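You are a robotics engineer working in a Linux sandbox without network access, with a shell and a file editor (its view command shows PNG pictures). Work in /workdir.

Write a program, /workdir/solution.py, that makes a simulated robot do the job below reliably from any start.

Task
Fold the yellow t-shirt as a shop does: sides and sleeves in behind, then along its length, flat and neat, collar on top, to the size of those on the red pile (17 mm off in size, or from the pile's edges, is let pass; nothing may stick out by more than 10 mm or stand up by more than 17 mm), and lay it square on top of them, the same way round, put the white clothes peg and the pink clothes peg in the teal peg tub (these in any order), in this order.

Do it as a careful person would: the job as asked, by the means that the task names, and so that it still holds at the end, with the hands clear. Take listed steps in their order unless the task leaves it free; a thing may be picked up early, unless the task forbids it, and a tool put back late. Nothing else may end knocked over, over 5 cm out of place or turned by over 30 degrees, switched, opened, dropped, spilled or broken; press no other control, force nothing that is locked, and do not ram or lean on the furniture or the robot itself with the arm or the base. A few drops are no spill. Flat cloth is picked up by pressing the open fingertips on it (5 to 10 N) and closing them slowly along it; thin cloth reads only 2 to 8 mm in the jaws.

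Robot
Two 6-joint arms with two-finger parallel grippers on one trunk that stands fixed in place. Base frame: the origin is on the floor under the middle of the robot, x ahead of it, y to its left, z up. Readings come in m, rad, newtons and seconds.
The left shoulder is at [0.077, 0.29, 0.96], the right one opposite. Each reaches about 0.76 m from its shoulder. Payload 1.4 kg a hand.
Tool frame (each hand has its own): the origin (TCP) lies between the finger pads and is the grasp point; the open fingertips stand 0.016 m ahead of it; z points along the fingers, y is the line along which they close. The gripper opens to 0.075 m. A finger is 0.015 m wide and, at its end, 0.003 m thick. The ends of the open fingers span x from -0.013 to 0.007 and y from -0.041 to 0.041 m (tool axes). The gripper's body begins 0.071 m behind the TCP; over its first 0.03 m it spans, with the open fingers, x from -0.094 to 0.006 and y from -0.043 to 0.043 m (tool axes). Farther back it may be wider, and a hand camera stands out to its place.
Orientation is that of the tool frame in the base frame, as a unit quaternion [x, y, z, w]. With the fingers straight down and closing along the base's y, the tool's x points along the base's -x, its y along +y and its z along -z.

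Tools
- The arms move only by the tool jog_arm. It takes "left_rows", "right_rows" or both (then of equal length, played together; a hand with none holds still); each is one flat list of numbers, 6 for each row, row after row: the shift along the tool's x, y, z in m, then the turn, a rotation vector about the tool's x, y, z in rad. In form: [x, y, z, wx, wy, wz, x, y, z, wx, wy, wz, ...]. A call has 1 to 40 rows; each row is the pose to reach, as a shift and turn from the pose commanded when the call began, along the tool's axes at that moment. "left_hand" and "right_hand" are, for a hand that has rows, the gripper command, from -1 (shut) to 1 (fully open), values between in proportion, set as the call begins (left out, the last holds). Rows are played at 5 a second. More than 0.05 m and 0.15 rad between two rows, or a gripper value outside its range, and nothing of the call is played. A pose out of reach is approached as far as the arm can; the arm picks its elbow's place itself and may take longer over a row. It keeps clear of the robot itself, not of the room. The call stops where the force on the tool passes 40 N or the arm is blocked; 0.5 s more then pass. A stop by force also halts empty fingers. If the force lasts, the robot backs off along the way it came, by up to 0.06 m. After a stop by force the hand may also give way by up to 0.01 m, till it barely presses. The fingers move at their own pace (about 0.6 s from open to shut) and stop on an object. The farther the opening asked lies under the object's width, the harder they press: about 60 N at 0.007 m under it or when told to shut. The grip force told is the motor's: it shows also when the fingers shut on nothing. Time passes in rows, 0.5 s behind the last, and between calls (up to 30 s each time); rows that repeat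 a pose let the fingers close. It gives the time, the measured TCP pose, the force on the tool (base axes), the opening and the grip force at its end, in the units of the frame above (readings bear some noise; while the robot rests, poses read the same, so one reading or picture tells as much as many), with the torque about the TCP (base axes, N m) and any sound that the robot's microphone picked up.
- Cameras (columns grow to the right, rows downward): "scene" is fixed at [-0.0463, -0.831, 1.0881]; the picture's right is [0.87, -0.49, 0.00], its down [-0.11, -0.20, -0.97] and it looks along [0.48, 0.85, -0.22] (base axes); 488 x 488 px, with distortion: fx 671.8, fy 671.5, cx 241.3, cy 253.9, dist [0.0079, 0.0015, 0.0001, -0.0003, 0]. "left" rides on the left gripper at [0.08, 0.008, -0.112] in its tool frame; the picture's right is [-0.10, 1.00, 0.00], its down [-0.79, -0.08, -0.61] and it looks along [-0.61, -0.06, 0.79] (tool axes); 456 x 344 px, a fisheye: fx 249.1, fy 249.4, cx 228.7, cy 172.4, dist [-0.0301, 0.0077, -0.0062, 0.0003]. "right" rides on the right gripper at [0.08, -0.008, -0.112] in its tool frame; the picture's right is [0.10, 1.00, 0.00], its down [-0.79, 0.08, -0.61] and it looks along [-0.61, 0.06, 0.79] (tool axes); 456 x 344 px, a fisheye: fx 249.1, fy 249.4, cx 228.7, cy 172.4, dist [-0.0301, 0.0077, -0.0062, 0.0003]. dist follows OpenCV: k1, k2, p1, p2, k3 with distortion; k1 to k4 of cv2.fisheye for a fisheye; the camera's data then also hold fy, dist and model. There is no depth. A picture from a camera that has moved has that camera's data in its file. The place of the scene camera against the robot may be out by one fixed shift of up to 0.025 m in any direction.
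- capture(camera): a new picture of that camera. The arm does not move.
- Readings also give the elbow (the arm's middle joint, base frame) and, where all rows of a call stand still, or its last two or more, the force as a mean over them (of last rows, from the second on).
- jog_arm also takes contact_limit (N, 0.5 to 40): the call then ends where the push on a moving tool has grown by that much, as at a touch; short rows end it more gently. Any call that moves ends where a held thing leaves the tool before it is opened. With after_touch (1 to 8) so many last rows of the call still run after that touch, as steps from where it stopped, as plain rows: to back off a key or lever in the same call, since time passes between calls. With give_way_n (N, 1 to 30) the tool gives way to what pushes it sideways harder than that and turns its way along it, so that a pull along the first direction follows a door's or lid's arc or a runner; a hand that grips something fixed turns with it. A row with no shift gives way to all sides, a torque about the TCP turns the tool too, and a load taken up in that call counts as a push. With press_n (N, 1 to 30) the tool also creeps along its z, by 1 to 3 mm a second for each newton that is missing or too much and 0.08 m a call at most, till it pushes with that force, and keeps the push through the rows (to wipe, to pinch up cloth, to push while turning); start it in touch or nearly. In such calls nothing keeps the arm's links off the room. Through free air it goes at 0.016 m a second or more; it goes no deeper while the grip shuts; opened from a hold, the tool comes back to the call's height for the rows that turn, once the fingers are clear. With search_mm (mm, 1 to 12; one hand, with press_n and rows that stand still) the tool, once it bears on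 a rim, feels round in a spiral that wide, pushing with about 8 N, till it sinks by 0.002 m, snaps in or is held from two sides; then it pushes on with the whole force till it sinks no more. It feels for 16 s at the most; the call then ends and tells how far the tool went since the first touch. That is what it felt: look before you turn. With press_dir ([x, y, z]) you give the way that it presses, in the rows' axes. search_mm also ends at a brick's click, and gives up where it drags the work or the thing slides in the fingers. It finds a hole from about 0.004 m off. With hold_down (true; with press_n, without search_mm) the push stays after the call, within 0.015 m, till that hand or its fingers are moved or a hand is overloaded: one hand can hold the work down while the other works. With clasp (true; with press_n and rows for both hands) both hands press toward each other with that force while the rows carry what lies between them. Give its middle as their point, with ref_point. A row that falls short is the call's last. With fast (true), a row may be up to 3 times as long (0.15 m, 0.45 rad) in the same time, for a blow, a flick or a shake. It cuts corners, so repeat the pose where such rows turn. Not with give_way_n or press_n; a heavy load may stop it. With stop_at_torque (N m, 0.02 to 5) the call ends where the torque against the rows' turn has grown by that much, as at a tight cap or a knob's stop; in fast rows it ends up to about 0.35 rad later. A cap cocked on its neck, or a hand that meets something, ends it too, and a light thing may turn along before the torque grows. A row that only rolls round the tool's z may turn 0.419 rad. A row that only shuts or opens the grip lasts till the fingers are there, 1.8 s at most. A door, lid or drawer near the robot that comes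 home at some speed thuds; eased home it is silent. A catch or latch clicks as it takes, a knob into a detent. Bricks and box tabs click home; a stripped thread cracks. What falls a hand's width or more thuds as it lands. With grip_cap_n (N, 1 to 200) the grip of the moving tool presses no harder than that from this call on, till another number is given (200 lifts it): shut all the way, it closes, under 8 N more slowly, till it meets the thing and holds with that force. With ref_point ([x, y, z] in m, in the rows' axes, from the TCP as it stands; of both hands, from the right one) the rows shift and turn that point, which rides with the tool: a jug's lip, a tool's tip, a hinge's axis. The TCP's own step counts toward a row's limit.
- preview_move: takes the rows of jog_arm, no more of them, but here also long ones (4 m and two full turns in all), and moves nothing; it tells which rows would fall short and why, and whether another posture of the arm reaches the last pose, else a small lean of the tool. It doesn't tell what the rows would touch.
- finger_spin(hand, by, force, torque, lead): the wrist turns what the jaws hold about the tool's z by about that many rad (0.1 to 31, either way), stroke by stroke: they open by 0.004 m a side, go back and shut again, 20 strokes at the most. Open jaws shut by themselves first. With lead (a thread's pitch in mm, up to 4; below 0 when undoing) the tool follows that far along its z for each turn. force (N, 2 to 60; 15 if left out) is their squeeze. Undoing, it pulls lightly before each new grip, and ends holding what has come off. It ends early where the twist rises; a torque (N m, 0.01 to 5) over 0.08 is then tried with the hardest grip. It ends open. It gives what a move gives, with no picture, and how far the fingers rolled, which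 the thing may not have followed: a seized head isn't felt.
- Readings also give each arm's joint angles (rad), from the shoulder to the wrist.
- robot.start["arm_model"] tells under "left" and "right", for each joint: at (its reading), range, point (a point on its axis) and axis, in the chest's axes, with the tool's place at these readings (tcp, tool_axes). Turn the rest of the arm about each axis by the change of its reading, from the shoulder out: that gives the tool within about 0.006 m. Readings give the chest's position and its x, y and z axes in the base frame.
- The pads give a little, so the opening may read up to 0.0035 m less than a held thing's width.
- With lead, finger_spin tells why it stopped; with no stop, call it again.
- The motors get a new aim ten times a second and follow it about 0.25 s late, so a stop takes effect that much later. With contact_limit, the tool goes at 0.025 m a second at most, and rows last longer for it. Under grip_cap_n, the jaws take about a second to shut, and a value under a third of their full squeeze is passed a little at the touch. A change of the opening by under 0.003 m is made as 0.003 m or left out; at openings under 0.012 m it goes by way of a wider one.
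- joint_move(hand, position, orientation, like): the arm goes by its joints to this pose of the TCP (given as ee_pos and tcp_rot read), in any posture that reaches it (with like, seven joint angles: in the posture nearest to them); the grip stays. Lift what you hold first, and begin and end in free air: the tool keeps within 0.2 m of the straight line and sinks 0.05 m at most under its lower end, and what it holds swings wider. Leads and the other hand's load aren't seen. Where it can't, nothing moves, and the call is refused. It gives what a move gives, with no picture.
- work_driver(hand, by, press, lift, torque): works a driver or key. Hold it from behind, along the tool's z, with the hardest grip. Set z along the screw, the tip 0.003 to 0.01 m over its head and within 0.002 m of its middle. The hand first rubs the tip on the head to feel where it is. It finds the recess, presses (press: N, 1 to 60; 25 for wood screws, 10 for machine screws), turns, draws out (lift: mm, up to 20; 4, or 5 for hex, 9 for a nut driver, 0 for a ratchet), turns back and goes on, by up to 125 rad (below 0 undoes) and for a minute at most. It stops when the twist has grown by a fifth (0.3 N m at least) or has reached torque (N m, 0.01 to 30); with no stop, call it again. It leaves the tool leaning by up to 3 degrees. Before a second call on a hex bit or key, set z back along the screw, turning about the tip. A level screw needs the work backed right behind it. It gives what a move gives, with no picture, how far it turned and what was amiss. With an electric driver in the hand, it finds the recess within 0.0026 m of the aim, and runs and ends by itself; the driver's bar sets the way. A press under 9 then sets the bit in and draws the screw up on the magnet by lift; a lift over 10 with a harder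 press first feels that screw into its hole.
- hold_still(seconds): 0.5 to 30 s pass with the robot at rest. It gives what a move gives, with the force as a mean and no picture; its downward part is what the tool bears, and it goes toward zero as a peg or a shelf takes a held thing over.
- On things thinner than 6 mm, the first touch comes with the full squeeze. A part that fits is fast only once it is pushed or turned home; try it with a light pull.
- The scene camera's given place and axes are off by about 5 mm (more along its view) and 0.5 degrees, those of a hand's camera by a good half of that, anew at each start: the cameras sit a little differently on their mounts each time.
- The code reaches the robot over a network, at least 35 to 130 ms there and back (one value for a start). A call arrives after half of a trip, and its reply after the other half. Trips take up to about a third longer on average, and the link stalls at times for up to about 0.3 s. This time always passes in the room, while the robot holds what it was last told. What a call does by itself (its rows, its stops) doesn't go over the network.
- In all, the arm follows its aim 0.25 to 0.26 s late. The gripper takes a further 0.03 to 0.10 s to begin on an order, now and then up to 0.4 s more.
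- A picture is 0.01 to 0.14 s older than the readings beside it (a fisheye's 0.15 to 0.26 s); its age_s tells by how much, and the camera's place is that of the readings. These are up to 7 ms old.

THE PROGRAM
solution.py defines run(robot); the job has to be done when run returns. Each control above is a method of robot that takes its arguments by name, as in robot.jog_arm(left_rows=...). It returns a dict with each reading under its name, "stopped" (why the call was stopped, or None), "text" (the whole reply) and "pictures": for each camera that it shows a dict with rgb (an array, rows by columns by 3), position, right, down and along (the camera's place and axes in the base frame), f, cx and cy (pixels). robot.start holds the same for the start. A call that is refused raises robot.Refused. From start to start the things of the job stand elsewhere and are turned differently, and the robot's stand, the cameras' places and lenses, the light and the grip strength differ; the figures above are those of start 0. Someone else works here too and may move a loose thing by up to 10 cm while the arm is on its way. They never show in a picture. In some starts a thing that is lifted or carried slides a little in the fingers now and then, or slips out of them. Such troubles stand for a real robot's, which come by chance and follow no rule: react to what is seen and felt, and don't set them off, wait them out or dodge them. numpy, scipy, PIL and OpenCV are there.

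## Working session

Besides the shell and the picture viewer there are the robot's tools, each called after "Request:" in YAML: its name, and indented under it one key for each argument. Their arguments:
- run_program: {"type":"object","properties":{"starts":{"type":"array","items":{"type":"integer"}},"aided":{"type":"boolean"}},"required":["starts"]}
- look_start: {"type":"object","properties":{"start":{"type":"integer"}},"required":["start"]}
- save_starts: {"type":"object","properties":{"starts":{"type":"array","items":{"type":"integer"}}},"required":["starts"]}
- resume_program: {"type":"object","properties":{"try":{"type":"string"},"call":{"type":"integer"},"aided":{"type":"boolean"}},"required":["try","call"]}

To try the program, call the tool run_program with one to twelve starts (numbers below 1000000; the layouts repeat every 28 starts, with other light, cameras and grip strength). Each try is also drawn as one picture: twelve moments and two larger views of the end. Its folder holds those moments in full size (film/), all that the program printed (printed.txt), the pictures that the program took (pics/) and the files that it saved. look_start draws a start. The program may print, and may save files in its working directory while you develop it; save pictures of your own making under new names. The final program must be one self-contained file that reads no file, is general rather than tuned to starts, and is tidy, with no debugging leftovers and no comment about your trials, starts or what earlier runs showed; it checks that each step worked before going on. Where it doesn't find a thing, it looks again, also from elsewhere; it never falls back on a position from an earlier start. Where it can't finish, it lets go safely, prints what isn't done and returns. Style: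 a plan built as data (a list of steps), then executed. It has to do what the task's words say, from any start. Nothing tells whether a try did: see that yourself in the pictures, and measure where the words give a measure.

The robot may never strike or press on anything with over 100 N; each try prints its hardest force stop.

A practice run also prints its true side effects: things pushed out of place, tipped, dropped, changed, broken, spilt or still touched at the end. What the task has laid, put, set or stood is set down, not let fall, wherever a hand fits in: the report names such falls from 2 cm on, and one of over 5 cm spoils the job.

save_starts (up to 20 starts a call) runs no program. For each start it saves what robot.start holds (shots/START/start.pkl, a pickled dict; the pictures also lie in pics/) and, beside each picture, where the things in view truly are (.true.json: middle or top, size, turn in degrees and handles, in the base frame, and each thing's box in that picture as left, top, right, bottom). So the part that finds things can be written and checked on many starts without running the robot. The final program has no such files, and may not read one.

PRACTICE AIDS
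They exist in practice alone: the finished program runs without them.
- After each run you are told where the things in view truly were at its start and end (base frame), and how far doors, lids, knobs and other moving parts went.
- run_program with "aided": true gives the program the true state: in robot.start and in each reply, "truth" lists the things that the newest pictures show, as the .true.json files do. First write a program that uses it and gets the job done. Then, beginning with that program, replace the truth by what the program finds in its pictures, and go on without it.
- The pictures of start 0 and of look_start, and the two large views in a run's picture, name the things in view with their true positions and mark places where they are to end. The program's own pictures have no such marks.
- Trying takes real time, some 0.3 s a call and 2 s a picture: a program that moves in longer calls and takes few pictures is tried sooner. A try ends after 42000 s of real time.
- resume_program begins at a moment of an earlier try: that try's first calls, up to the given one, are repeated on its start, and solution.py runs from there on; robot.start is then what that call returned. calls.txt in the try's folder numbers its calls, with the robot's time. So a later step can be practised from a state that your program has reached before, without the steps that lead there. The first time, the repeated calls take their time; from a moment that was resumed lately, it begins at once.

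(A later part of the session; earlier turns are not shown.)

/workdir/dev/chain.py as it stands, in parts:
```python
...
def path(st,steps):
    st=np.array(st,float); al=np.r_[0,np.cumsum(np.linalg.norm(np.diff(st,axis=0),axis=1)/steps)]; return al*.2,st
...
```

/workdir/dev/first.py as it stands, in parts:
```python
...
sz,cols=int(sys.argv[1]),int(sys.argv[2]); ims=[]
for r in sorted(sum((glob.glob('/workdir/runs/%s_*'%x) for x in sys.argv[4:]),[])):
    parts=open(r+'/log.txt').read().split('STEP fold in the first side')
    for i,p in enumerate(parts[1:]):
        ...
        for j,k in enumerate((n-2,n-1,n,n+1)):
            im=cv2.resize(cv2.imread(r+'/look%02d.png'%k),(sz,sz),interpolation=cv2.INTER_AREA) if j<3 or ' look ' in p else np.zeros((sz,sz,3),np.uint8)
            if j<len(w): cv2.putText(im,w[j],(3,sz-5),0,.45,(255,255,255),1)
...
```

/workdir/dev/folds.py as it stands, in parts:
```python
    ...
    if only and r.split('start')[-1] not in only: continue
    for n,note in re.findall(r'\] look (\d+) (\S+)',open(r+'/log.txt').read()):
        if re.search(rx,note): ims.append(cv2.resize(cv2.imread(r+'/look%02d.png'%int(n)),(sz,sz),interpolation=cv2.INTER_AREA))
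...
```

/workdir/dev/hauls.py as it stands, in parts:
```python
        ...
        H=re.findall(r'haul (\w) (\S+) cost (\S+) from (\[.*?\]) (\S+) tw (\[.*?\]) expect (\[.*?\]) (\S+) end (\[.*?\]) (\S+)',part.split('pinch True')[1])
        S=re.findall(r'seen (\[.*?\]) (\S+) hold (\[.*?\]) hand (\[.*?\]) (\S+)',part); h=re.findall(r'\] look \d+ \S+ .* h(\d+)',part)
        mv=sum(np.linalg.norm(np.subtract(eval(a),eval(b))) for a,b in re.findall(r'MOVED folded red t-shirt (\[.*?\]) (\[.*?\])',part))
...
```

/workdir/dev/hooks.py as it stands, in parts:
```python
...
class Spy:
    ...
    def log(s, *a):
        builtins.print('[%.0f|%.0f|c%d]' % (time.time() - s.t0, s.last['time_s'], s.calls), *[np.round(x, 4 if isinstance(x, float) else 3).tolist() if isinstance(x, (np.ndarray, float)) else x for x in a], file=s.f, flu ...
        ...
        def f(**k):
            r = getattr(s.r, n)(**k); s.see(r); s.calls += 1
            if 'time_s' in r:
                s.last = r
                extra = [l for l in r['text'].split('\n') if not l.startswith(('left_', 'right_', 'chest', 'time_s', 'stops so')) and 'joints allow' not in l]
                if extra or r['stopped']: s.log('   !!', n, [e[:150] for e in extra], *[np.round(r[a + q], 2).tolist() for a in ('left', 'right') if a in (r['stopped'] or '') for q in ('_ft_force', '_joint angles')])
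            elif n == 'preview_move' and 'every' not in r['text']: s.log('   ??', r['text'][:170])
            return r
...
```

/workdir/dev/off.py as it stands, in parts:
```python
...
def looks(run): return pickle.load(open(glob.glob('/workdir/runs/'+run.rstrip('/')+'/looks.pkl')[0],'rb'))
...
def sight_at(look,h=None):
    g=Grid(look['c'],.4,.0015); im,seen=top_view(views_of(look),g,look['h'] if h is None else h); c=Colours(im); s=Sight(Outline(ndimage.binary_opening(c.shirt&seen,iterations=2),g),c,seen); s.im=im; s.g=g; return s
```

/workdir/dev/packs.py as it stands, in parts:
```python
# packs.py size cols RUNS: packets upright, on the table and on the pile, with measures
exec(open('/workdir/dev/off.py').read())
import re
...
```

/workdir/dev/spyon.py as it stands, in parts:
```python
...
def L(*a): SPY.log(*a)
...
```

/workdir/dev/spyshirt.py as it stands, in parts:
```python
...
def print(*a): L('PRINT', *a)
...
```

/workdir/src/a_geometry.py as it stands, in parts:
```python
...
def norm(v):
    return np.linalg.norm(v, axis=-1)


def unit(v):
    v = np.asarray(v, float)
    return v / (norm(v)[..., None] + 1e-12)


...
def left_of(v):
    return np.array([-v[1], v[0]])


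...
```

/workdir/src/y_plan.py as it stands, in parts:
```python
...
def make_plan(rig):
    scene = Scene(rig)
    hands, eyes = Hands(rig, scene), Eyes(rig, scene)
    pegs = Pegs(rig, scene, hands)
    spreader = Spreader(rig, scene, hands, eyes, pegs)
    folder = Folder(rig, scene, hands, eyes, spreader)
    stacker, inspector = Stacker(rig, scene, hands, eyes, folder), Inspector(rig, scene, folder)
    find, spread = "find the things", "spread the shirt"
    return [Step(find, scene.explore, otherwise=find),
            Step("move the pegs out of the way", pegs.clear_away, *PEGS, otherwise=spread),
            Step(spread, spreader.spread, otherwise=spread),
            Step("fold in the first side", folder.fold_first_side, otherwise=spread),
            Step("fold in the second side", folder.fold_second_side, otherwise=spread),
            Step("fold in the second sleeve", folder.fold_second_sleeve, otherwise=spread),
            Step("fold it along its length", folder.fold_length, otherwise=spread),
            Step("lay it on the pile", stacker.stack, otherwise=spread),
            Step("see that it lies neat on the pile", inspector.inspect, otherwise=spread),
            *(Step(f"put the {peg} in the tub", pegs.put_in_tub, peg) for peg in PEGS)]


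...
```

View /workdir/pics/tmp.png

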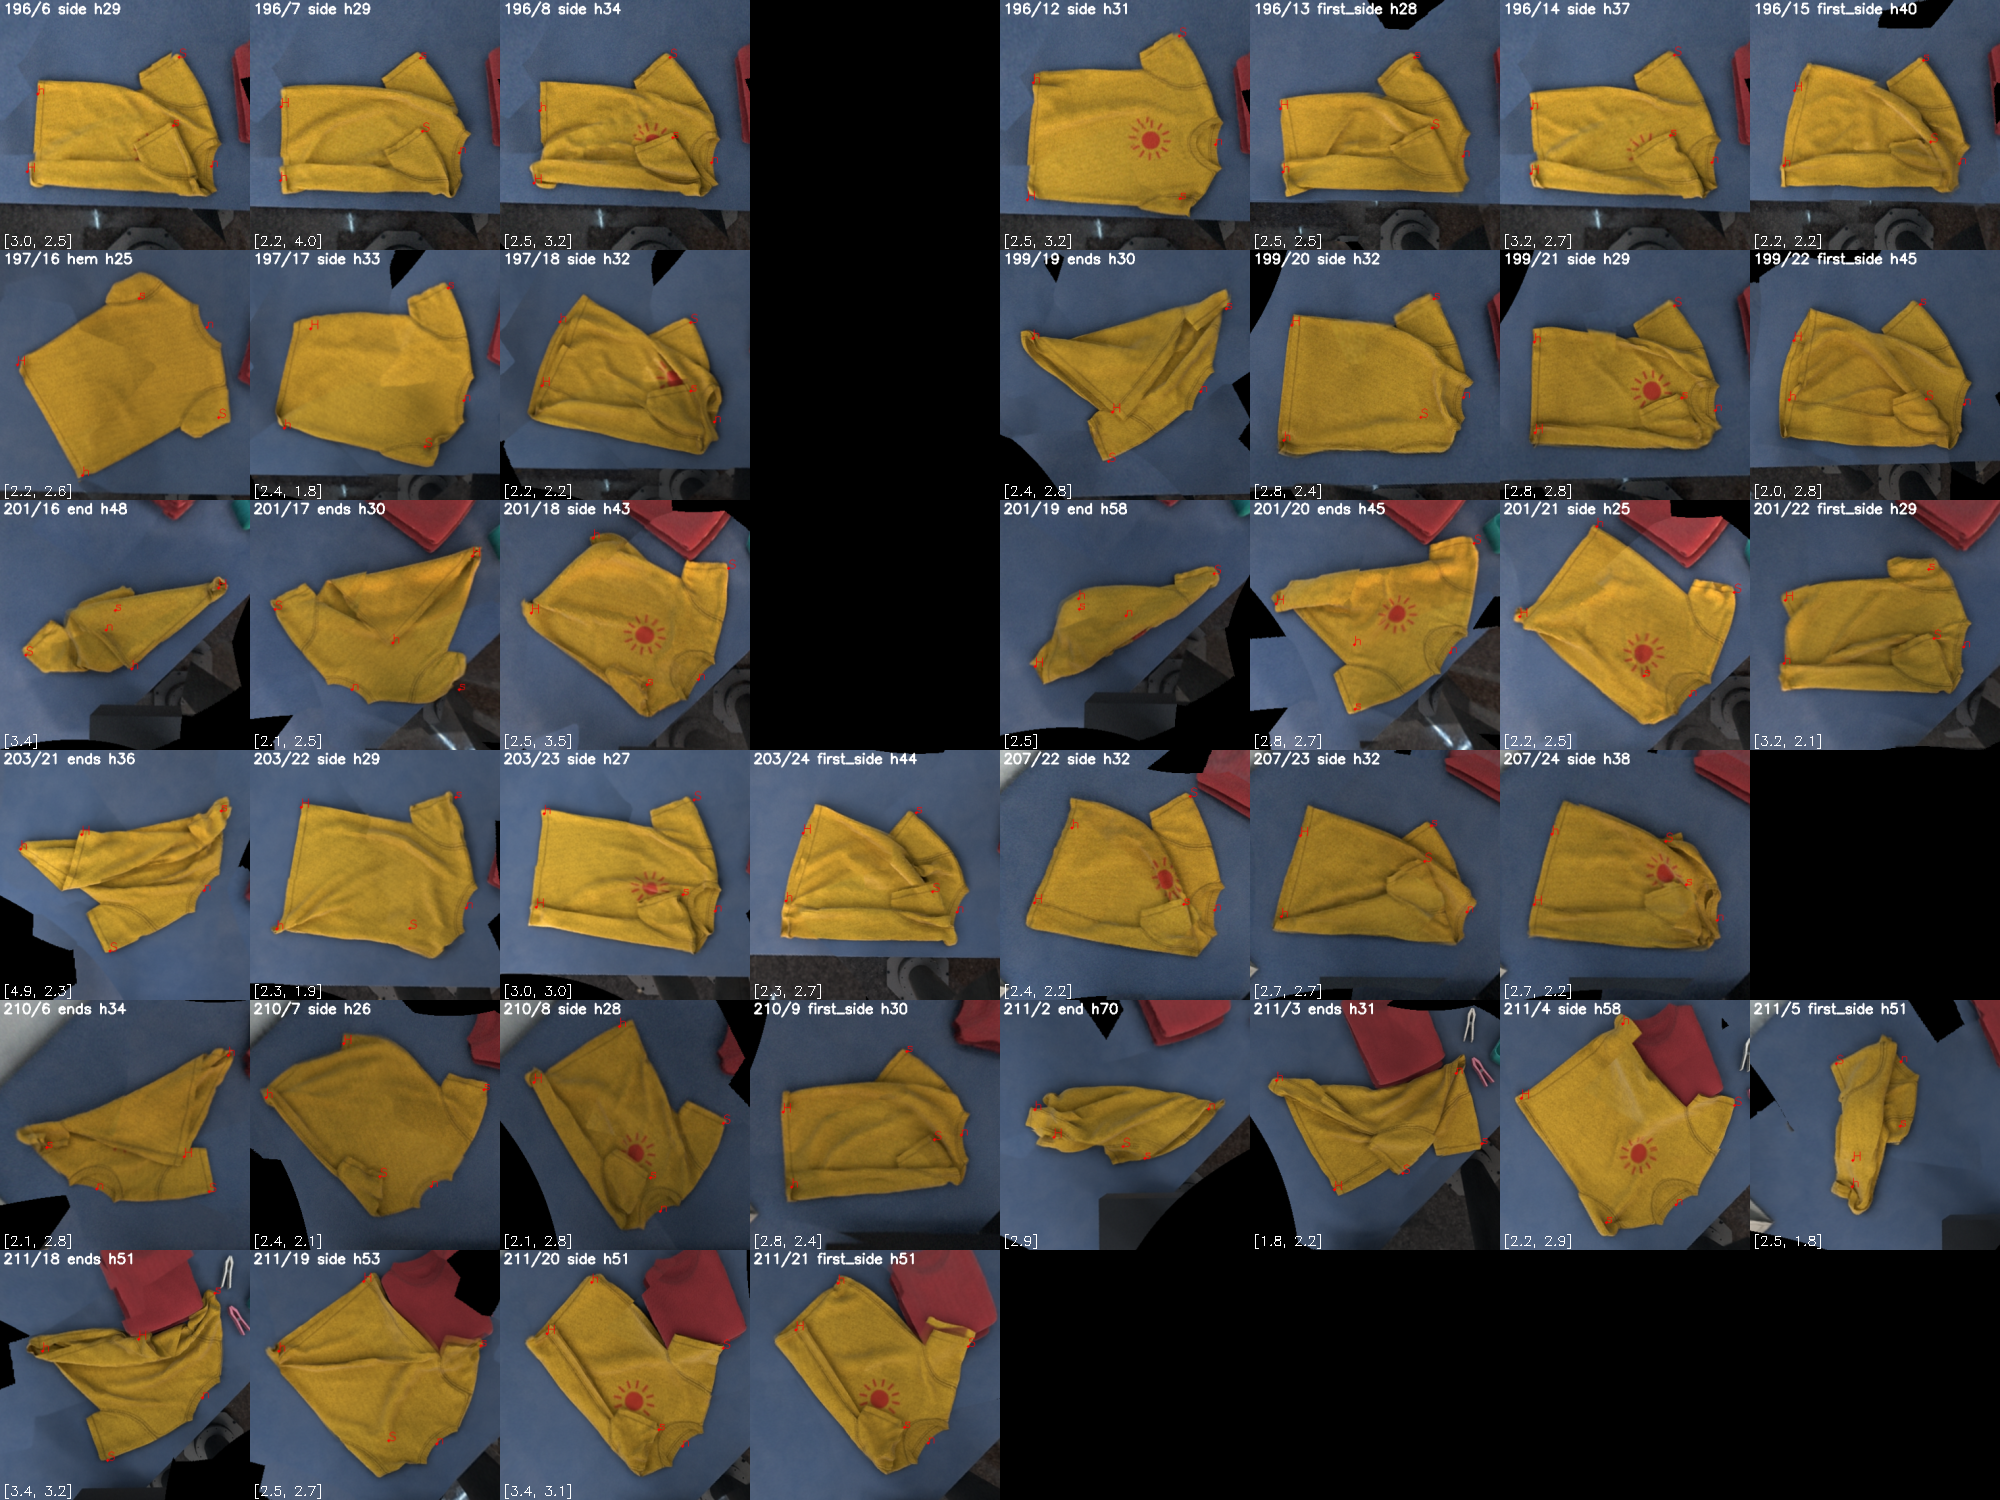

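```bash
cd /workdir && for r in 048 049 050; do grep -hE '^PINCH|^PINCH_DEPTH|dip|DIP' old/src$r/[eih]_*.py | cut -c1-170; done; ls old | tr '\n' ' '; cat > dev/roll.py <<'P'
# roll.py RUNS: for every lay by line grips, the hem width and the roll of the tube before and after
exec(open('/workdir/dev/off.py').read())
import re
def roll(L):
    s=sight_at(L); K=L['K']; d=unit(K[0,:2]-K[1,:2]); i=0 if K[0,0]+.5*K[0,1]>K[1,0]+.5*K[1,1] else 1; d*=1-2*i
    p=s.outline.points; p=p[norm(p-K[i,:2])<.09]; n=left_of(d); n*=np.sign(n@(K[i,:2]-K[5,:2]))
    if not len(p): return 99,99
    c=p[(p@(d+n)).argmax()]; return round(1000*(c-K[i,:2])@d),round(1000*(c-K[i,:2])@n)
R=[]
for r in sorted(sum((glob.glob('/workdir/runs/%s_*'%x) for x in sys.argv[1:]),[])):
    try: LK=looks(os.path.basename(r))
    except Exception: continue
    P=re.split(r'\] look \d+ ',open(r+'/log.txt').read())
    for i in range(1,len(LK)):
        a,b=LK[i-1],LK[i]
        if a['note']!='side' or b['note'] not in('side','first_side') or a['K'] is None: continue
        m=re.findall(r'pinch True (\[.*?\]) (\[\[.*\]\])',P[i]); f=re.findall(r'follow True (\[.*?\])',P[i])
        if not m or not f: continue
        k=int(b['note']=='side'); R.append((r[-12:].replace('_start','/')+'/%d'%(i+1),b['note'][0],eval(m[-1][0])[k],eval(f[-1])[k],*roll(a),*roll(b),*eval(m[-1][1])[k]))
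pickle.dump(R,open('/tmp/roll_%s.pkl'%sys.argv[1],'wb'))
P
(timeout 570 python3 dev/roll.py 047 048 049 &  timeout 570 python3 dev/roll.py 050 052 046; wait); python3 - <<'P'
import pickle,glob
R=sum((pickle.load(open(f,'rb')) for f in glob.glob('/tmp/roll_*.pkl')),[])
for run in ('046','047','048','049','050','052'):
    print(run,' '.join('%.1f:%d>%d'%(r[2],r[4],r[6]) for r in sorted(R,key=lambda r:r[2]) if r[0][:3]==run))
P
```

```text
PINCH = Grasp(0.036, 7.0, HOLDS_CLOTH, 0.018, scoop=0.018, berth=0.028)
PINCH_DEPTH = 0.027
    They touch down with `force`, the hind one lower by the angle `dip`, `slide` on over the table, and shut while the
    def __init__(self, opening, force, least, release, scoop=0.0, dip=0.0, slide=0.0, berth=0.012):
        self.scoop, self.dip, self.slide, self.berth = scoop, dip, slide, berth
        self.pressing, self.dip = self.level & bool(grasp and grasp.force), grasp.dip if grasp else 0.0
            askew = y[..., 2] - self.dip * (y[..., :2] * heading(way.closing).T).sum(-1)
PINCH = Grasp(0.044, 7.0, HOLDS_CLOTH, 0.018, scoop=0.022, dip=0.03, berth=0.028)
PINCH_DEPTH = 0.027
    They touch down with `force`, the hind one lower by the angle `dip`, `slide` on over the table, and shut while the
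    def __init__(self, opening, force, least, release, scoop=0.0, dip=0.0, slide=0.0, berth=0.012):
        self.scoop, self.dip, self.slide, self.berth = scoop, dip, slide, berth
        self.pressing, self.dip = self.level & bool(grasp and grasp.force), grasp.dip if grasp else 0.0
            askew = y[..., 2] - self.dip * (y[..., :2] * heading(way.closing).T).sum(-1)
PINCH = Grasp(0.044, 7.0, HOLDS_CLOTH, 0.018, scoop=0.022, dip=0.03, berth=0.028)
PINCH_DEPTH = 0.027
src045 src046 src047 src048 src049 src050 src051 src052 046 1.8:15>16 1.8:50>64 1.9:20>57 2.0:16>26 2.2:30>48 2.2:56>70 2.2:18>17 2.2:57>89 2.3:30>41 2.3:41>37 2.3:8>5 2.4:48>56 2.4:1>26 2.4:26>10 2.4:10>7 2.4:3>50 2.4:2>8 2.4:32>50 2.4:64>71 2.4:40>70 2.6:4>19 2.6:19>33 2.6:13>20 2.7:19>4 2.7:33>40 2.7:40>44 2.7:5>21 2.7:52>46 2.9:37>32 2.9:52>70 2.9:56>49 3.0:4>0 3.0:36>66 3.0:24>40 3.1:25>30 3.1:70>86 3.1:49>63 3.1:63>81 3.1:8>24 3.1:50>58 3.2:66>83 3.4:46>47 3.4:70>84 4.2:19>25 4.8:47>48
047 2.1:1>20 2.1:12>39 2.2:0>-1 2.2:5>15 2.2:16>71 2.4:2>44 2.5:7>12 2.5:78>73 2.5:7>3 2.6:44>49 2.6:65>77 2.7:-4>4 2.8:6>8 2.9:20>22 2.9:-1>3 2.9:1>-4 2.9:60>62 2.9:67>74 2.9:27>34 3.0:17>7 3.0:18>24 3.0:38>20 3.2:1>6 3.3:6>12 3.3:45>48 3.3:11>21 3.3:21>24 3.4:7>10 3.4:24>38 3.5:10>38 3.5:29>37
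048 2.0:46>50 2.1:63>74 2.2:5>24 2.2:0>22 2.4:50>48 2.4:1>7 2.4:7>20 2.4:16>72 2.5:3>3 2.5:3>11 2.5:10>-1 2.7:3>0 2.7:20>7 2.7:7>47 2.7:31>30 2.7:8>9 2.7:4>19 2.8:-2>21 2.8:-5>58 2.9:3>46 2.9:30>8 3.0:8>7 3.0:10>15 3.1:21>25 3.1:75>54 3.2:5>4 3.2:73>86 3.4:11>19 3.4:16>29 3.6:47>51 4.0:11>8 4.2:47>50
049 1.8:0>31 1.9:17>67 2.0:25>24 2.2:13>11 2.4:29>47 2.6:18>20 2.6:23>28 2.6:18>24 3.0:11>17 3.0:32>11 3.0:7>15 3.1:8>9 3.1:3>10 3.2:13>14 3.2:-1>-2 3.3:11>10 3.4:9>8 3.4:5>18 3.5:-2>-9 3.7:10>21 3.9:6>18 3.9:8>6 4.2:10>25 4.3:15>27 4.3:-29>27 4.3:7>13 4.4:11>-1
050 1.8:9>42 1.9:14>56 2.0:12>24 2.5:5>46 2.6:33>-2 2.7:13>24 3.0:-2>14 3.0:30>49 3.1:0>18 3.2:9>11 3.2:3>55 3.2:5>12 3.2:24>37 3.4:0>11 3.5:4>11 3.5:22>30 3.5:11>13 3.6:4>9 3.6:7>21 3.8:14>19 3.8:37>45 4.0:4>11 4.0:11>12 4.0:19>27 4.2:21>52 4.2:11>12 4.3:38>4 4.6:18>38
052 2.0:29>73 2.2:34>64 2.2:7>73 2.2:21>3 2.2:11>21 2.2:14>22 2.2:69>78 2.3:7>70 2.5:21>31 2.5:20>20 2.5:2>15 2.6:5>13 2.7:9>16 2.7:2>11 2.7:61>69 2.8:22>29 2.8:8>21 2.8:70>29 2.8:29>45 2.9:3>7 2.9:21>3 3.0:11>10 3.0:8>-5 3.0:-5>6 3.0:9>7 3.0:9>14 3.1:7>10 3.1:31>24 3.2:43>66 3.2:2>6 3.2:-2>13 3.2:13>10 3.6:6>11 4.0:31>43 4.6:3>24
```

```bash
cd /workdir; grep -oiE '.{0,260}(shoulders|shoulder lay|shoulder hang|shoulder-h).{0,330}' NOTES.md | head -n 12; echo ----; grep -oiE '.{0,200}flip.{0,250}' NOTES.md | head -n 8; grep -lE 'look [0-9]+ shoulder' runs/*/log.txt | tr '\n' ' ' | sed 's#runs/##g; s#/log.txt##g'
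```

```text
- run 018: Z-lay gives flat face-up strip (hem flap 1 flips out), but hanging by the middle lets the flaps SPRING OPEN -> no fold-edge hang. Carry must hold the open end (side edges near shoulders) or keep packet level (drag).
- run 023: one-hand side drag of packet works (follows hand yaw); two-hand carry by side edges near shoulders, laid moving away, works. Pinched edges (opening .05) stay curled (52 mm) -> shallower pinch, tilted release
----
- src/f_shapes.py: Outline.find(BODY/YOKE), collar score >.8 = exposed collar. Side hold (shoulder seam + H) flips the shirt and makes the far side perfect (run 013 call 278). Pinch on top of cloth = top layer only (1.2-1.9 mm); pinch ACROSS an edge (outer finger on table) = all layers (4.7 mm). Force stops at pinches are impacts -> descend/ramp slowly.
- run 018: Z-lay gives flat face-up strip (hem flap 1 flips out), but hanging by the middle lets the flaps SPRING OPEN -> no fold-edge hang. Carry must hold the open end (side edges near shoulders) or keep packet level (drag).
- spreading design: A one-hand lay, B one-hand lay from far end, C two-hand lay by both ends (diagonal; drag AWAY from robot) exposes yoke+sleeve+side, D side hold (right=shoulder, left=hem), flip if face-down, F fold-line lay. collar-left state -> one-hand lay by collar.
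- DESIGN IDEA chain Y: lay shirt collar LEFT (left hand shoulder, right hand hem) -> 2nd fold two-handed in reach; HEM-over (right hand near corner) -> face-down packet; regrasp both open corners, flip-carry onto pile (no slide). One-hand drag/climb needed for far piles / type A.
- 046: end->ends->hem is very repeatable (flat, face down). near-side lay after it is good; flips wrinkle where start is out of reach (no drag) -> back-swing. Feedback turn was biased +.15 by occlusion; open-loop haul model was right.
```

```bash
cd /workdir && cat > dev/after.py <<'P'
# after.py size cols note max RUNS: looks with this note, marked with what was done next
import sys,glob,re,cv2,numpy as np
sz,cols=int(sys.argv[1]),int(sys.argv[2]); ims=[]
for r in sorted(sum((glob.glob('/workdir/runs/%s*'%x) for x in sys.argv[5:]),[])):
    N=re.findall(r'\] look (\d+) (\S+)',open(r+'/log.txt').read())
    for (n,a),(_,b) in zip(N,N[1:]+[(0,'')]):
        if re.fullmatch(sys.argv[3],a):
            im=cv2.resize(cv2.imread(r+'/look%02d.png'%int(n)),(sz,sz),interpolation=cv2.INTER_AREA); cv2.putText(im,'>'+b,(3,sz-5),0,.5,(255,255,255),1); ims.append(im)
print(len(ims)); ims=ims[:int(sys.argv[4])]
while len(ims)%cols: ims.append(0*ims[0])
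cv2.imwrite('/workdir/pics/tmp.png',np.vstack([np.hstack(ims[i:i+cols]) for i in range(0,len(ims),cols)]))
P
python3 dev/after.py 220 9 ends 63 052
```

```text
58
```

View /workdir/pics/tmp.png

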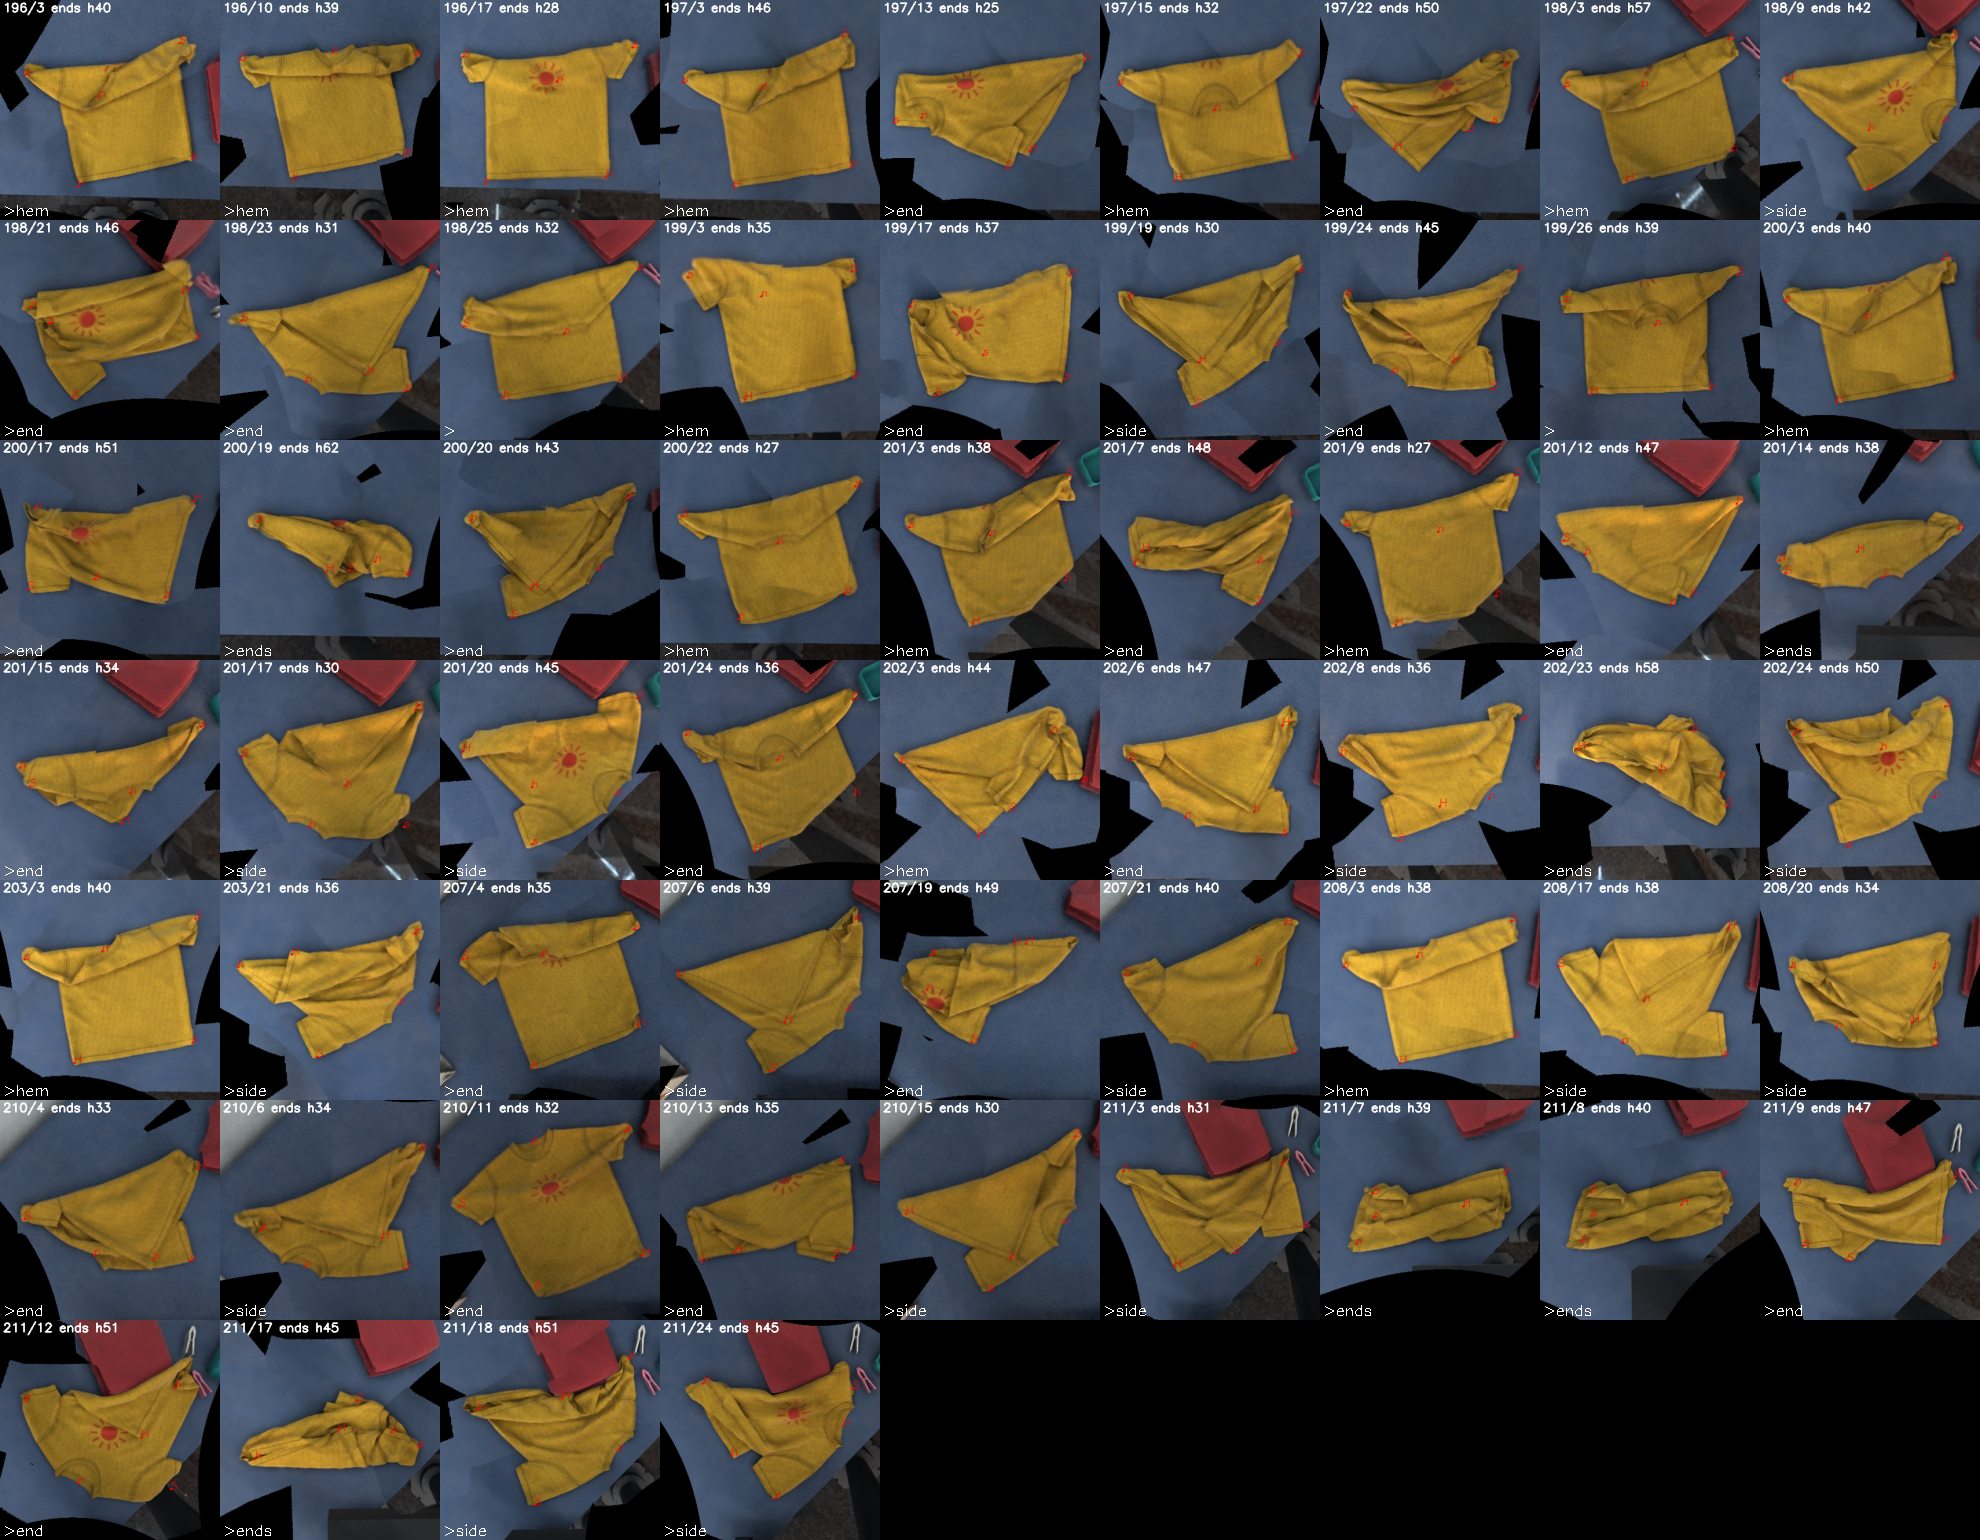

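```bash
cd /workdir && python3 dev/after.py 200 10 'end|middle' 80 052
```

```text
83
```

View /workdir/pics/tmp.png

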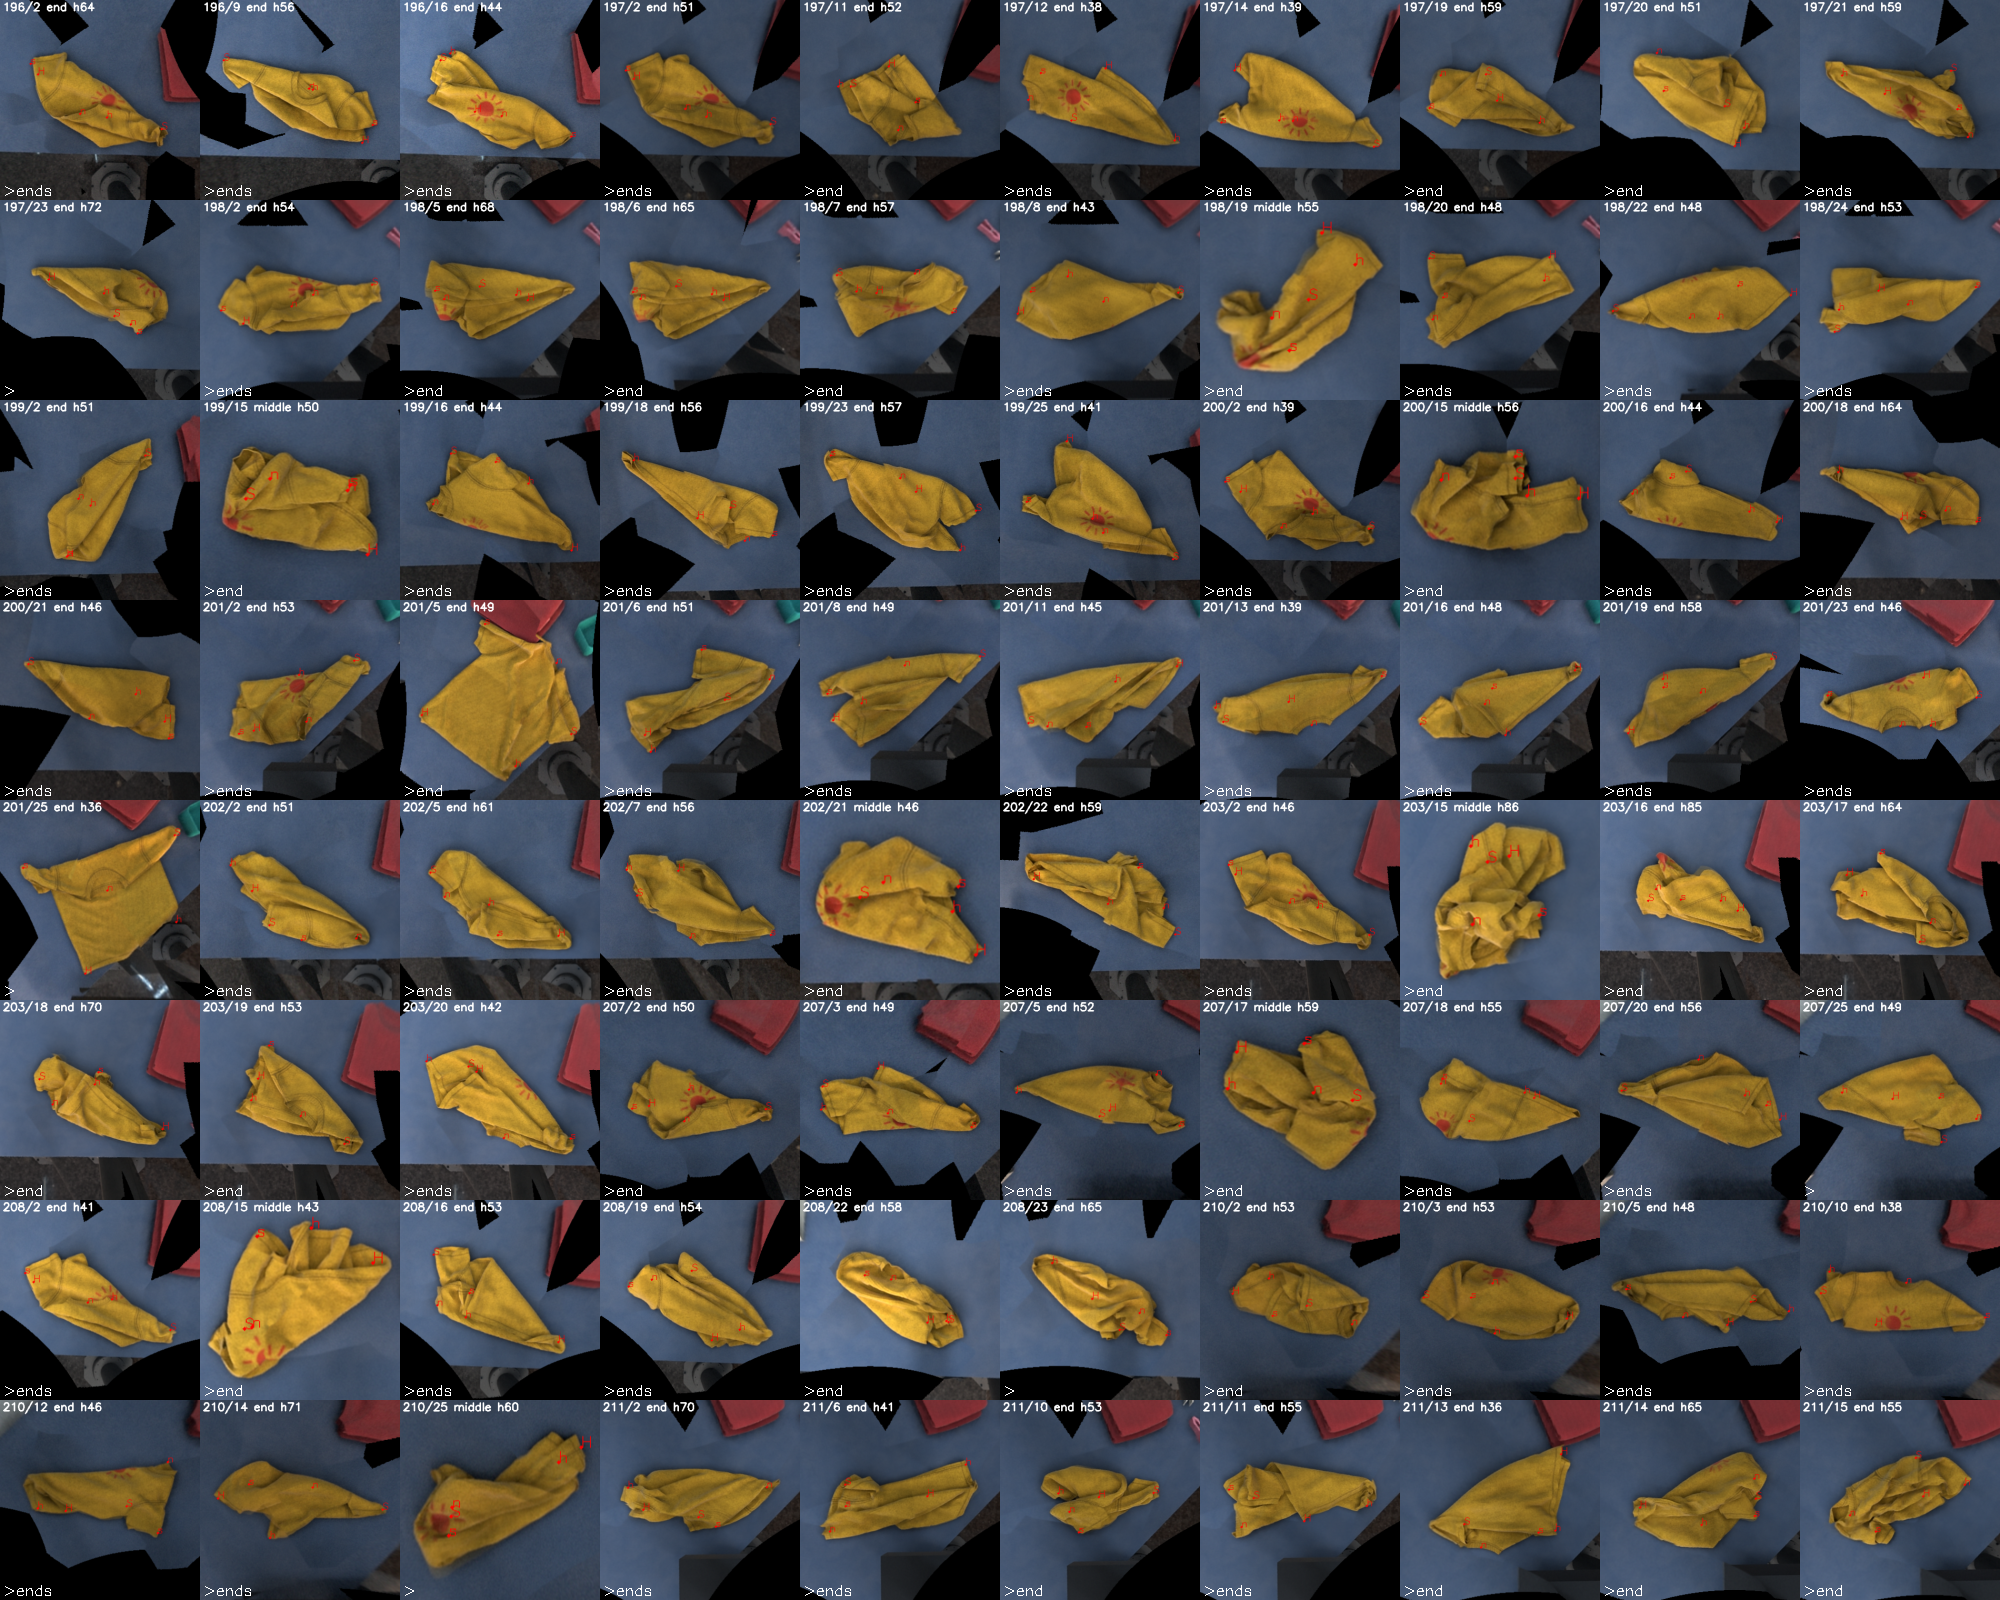

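```bash
cd /workdir && python3 dev/after.py 220 9 'hem|side|first_side' 18 052_start198 052_start201 052_start211 && cp pics/tmp.png pics/tmp2.png; timeout 500 python3 dev/packs.py 250 8 052; python3 -c "
import cv2,numpy as np
a=cv2.imread('pics/tmp.png');b=cv2.imread('pics/tmp2.png');b=cv2.resize(b,(a.shape[1],b.shape[0]));cv2.imwrite('pics/tmp.png',np.vstack([a,b]))"; grep -B9 'could not be drawn' runs/052_start196/log.txt | cut -c1-200
```

```text
14
[3386|896|c522]   packet [0.212, 0.211] [0.435, 0.324] 6.6226
[3389|899|c523]   haul l -0.35 cost 6.6 from [-430, -20] 1.8 tw [-0.0, -0.49] expect [-4, 0] 0.001 end [68, -54] 0.001
[3389|899|c523]   course l 64 872 17.8 l:gap1@16=1 l:px@7=1 l:py@7=1
[3389|899|c523]   haul l -0.1 cost 8.1 from [-430, -20] 1.8 tw [-0.0, -0.55] expect [-4, -1] -0.005 end [67, -54] -0.005
[3389|899|c523]   course l 62 628 1.7 
[3438|908|c528]   pinch True [8.5] [[-2.0, -1.0, 4.0]]
[3438|908|c528]   haul l -0.57 cost 6.2 from [-431, -20] 1.8 tw [0.0, -0.42] expect [-48, 62] 0.232 end [68, -54] 0.001
[3438|908|c528]   course l 46 451 17.5 l:gap1@19=1 l:gap2@0=0 l:pz@19=0
[3438|908|c528]   open from [8.5]
[3473|913|c530] PRINT lay it on the pile: the folded shirt could not be drawn onto the pile
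```

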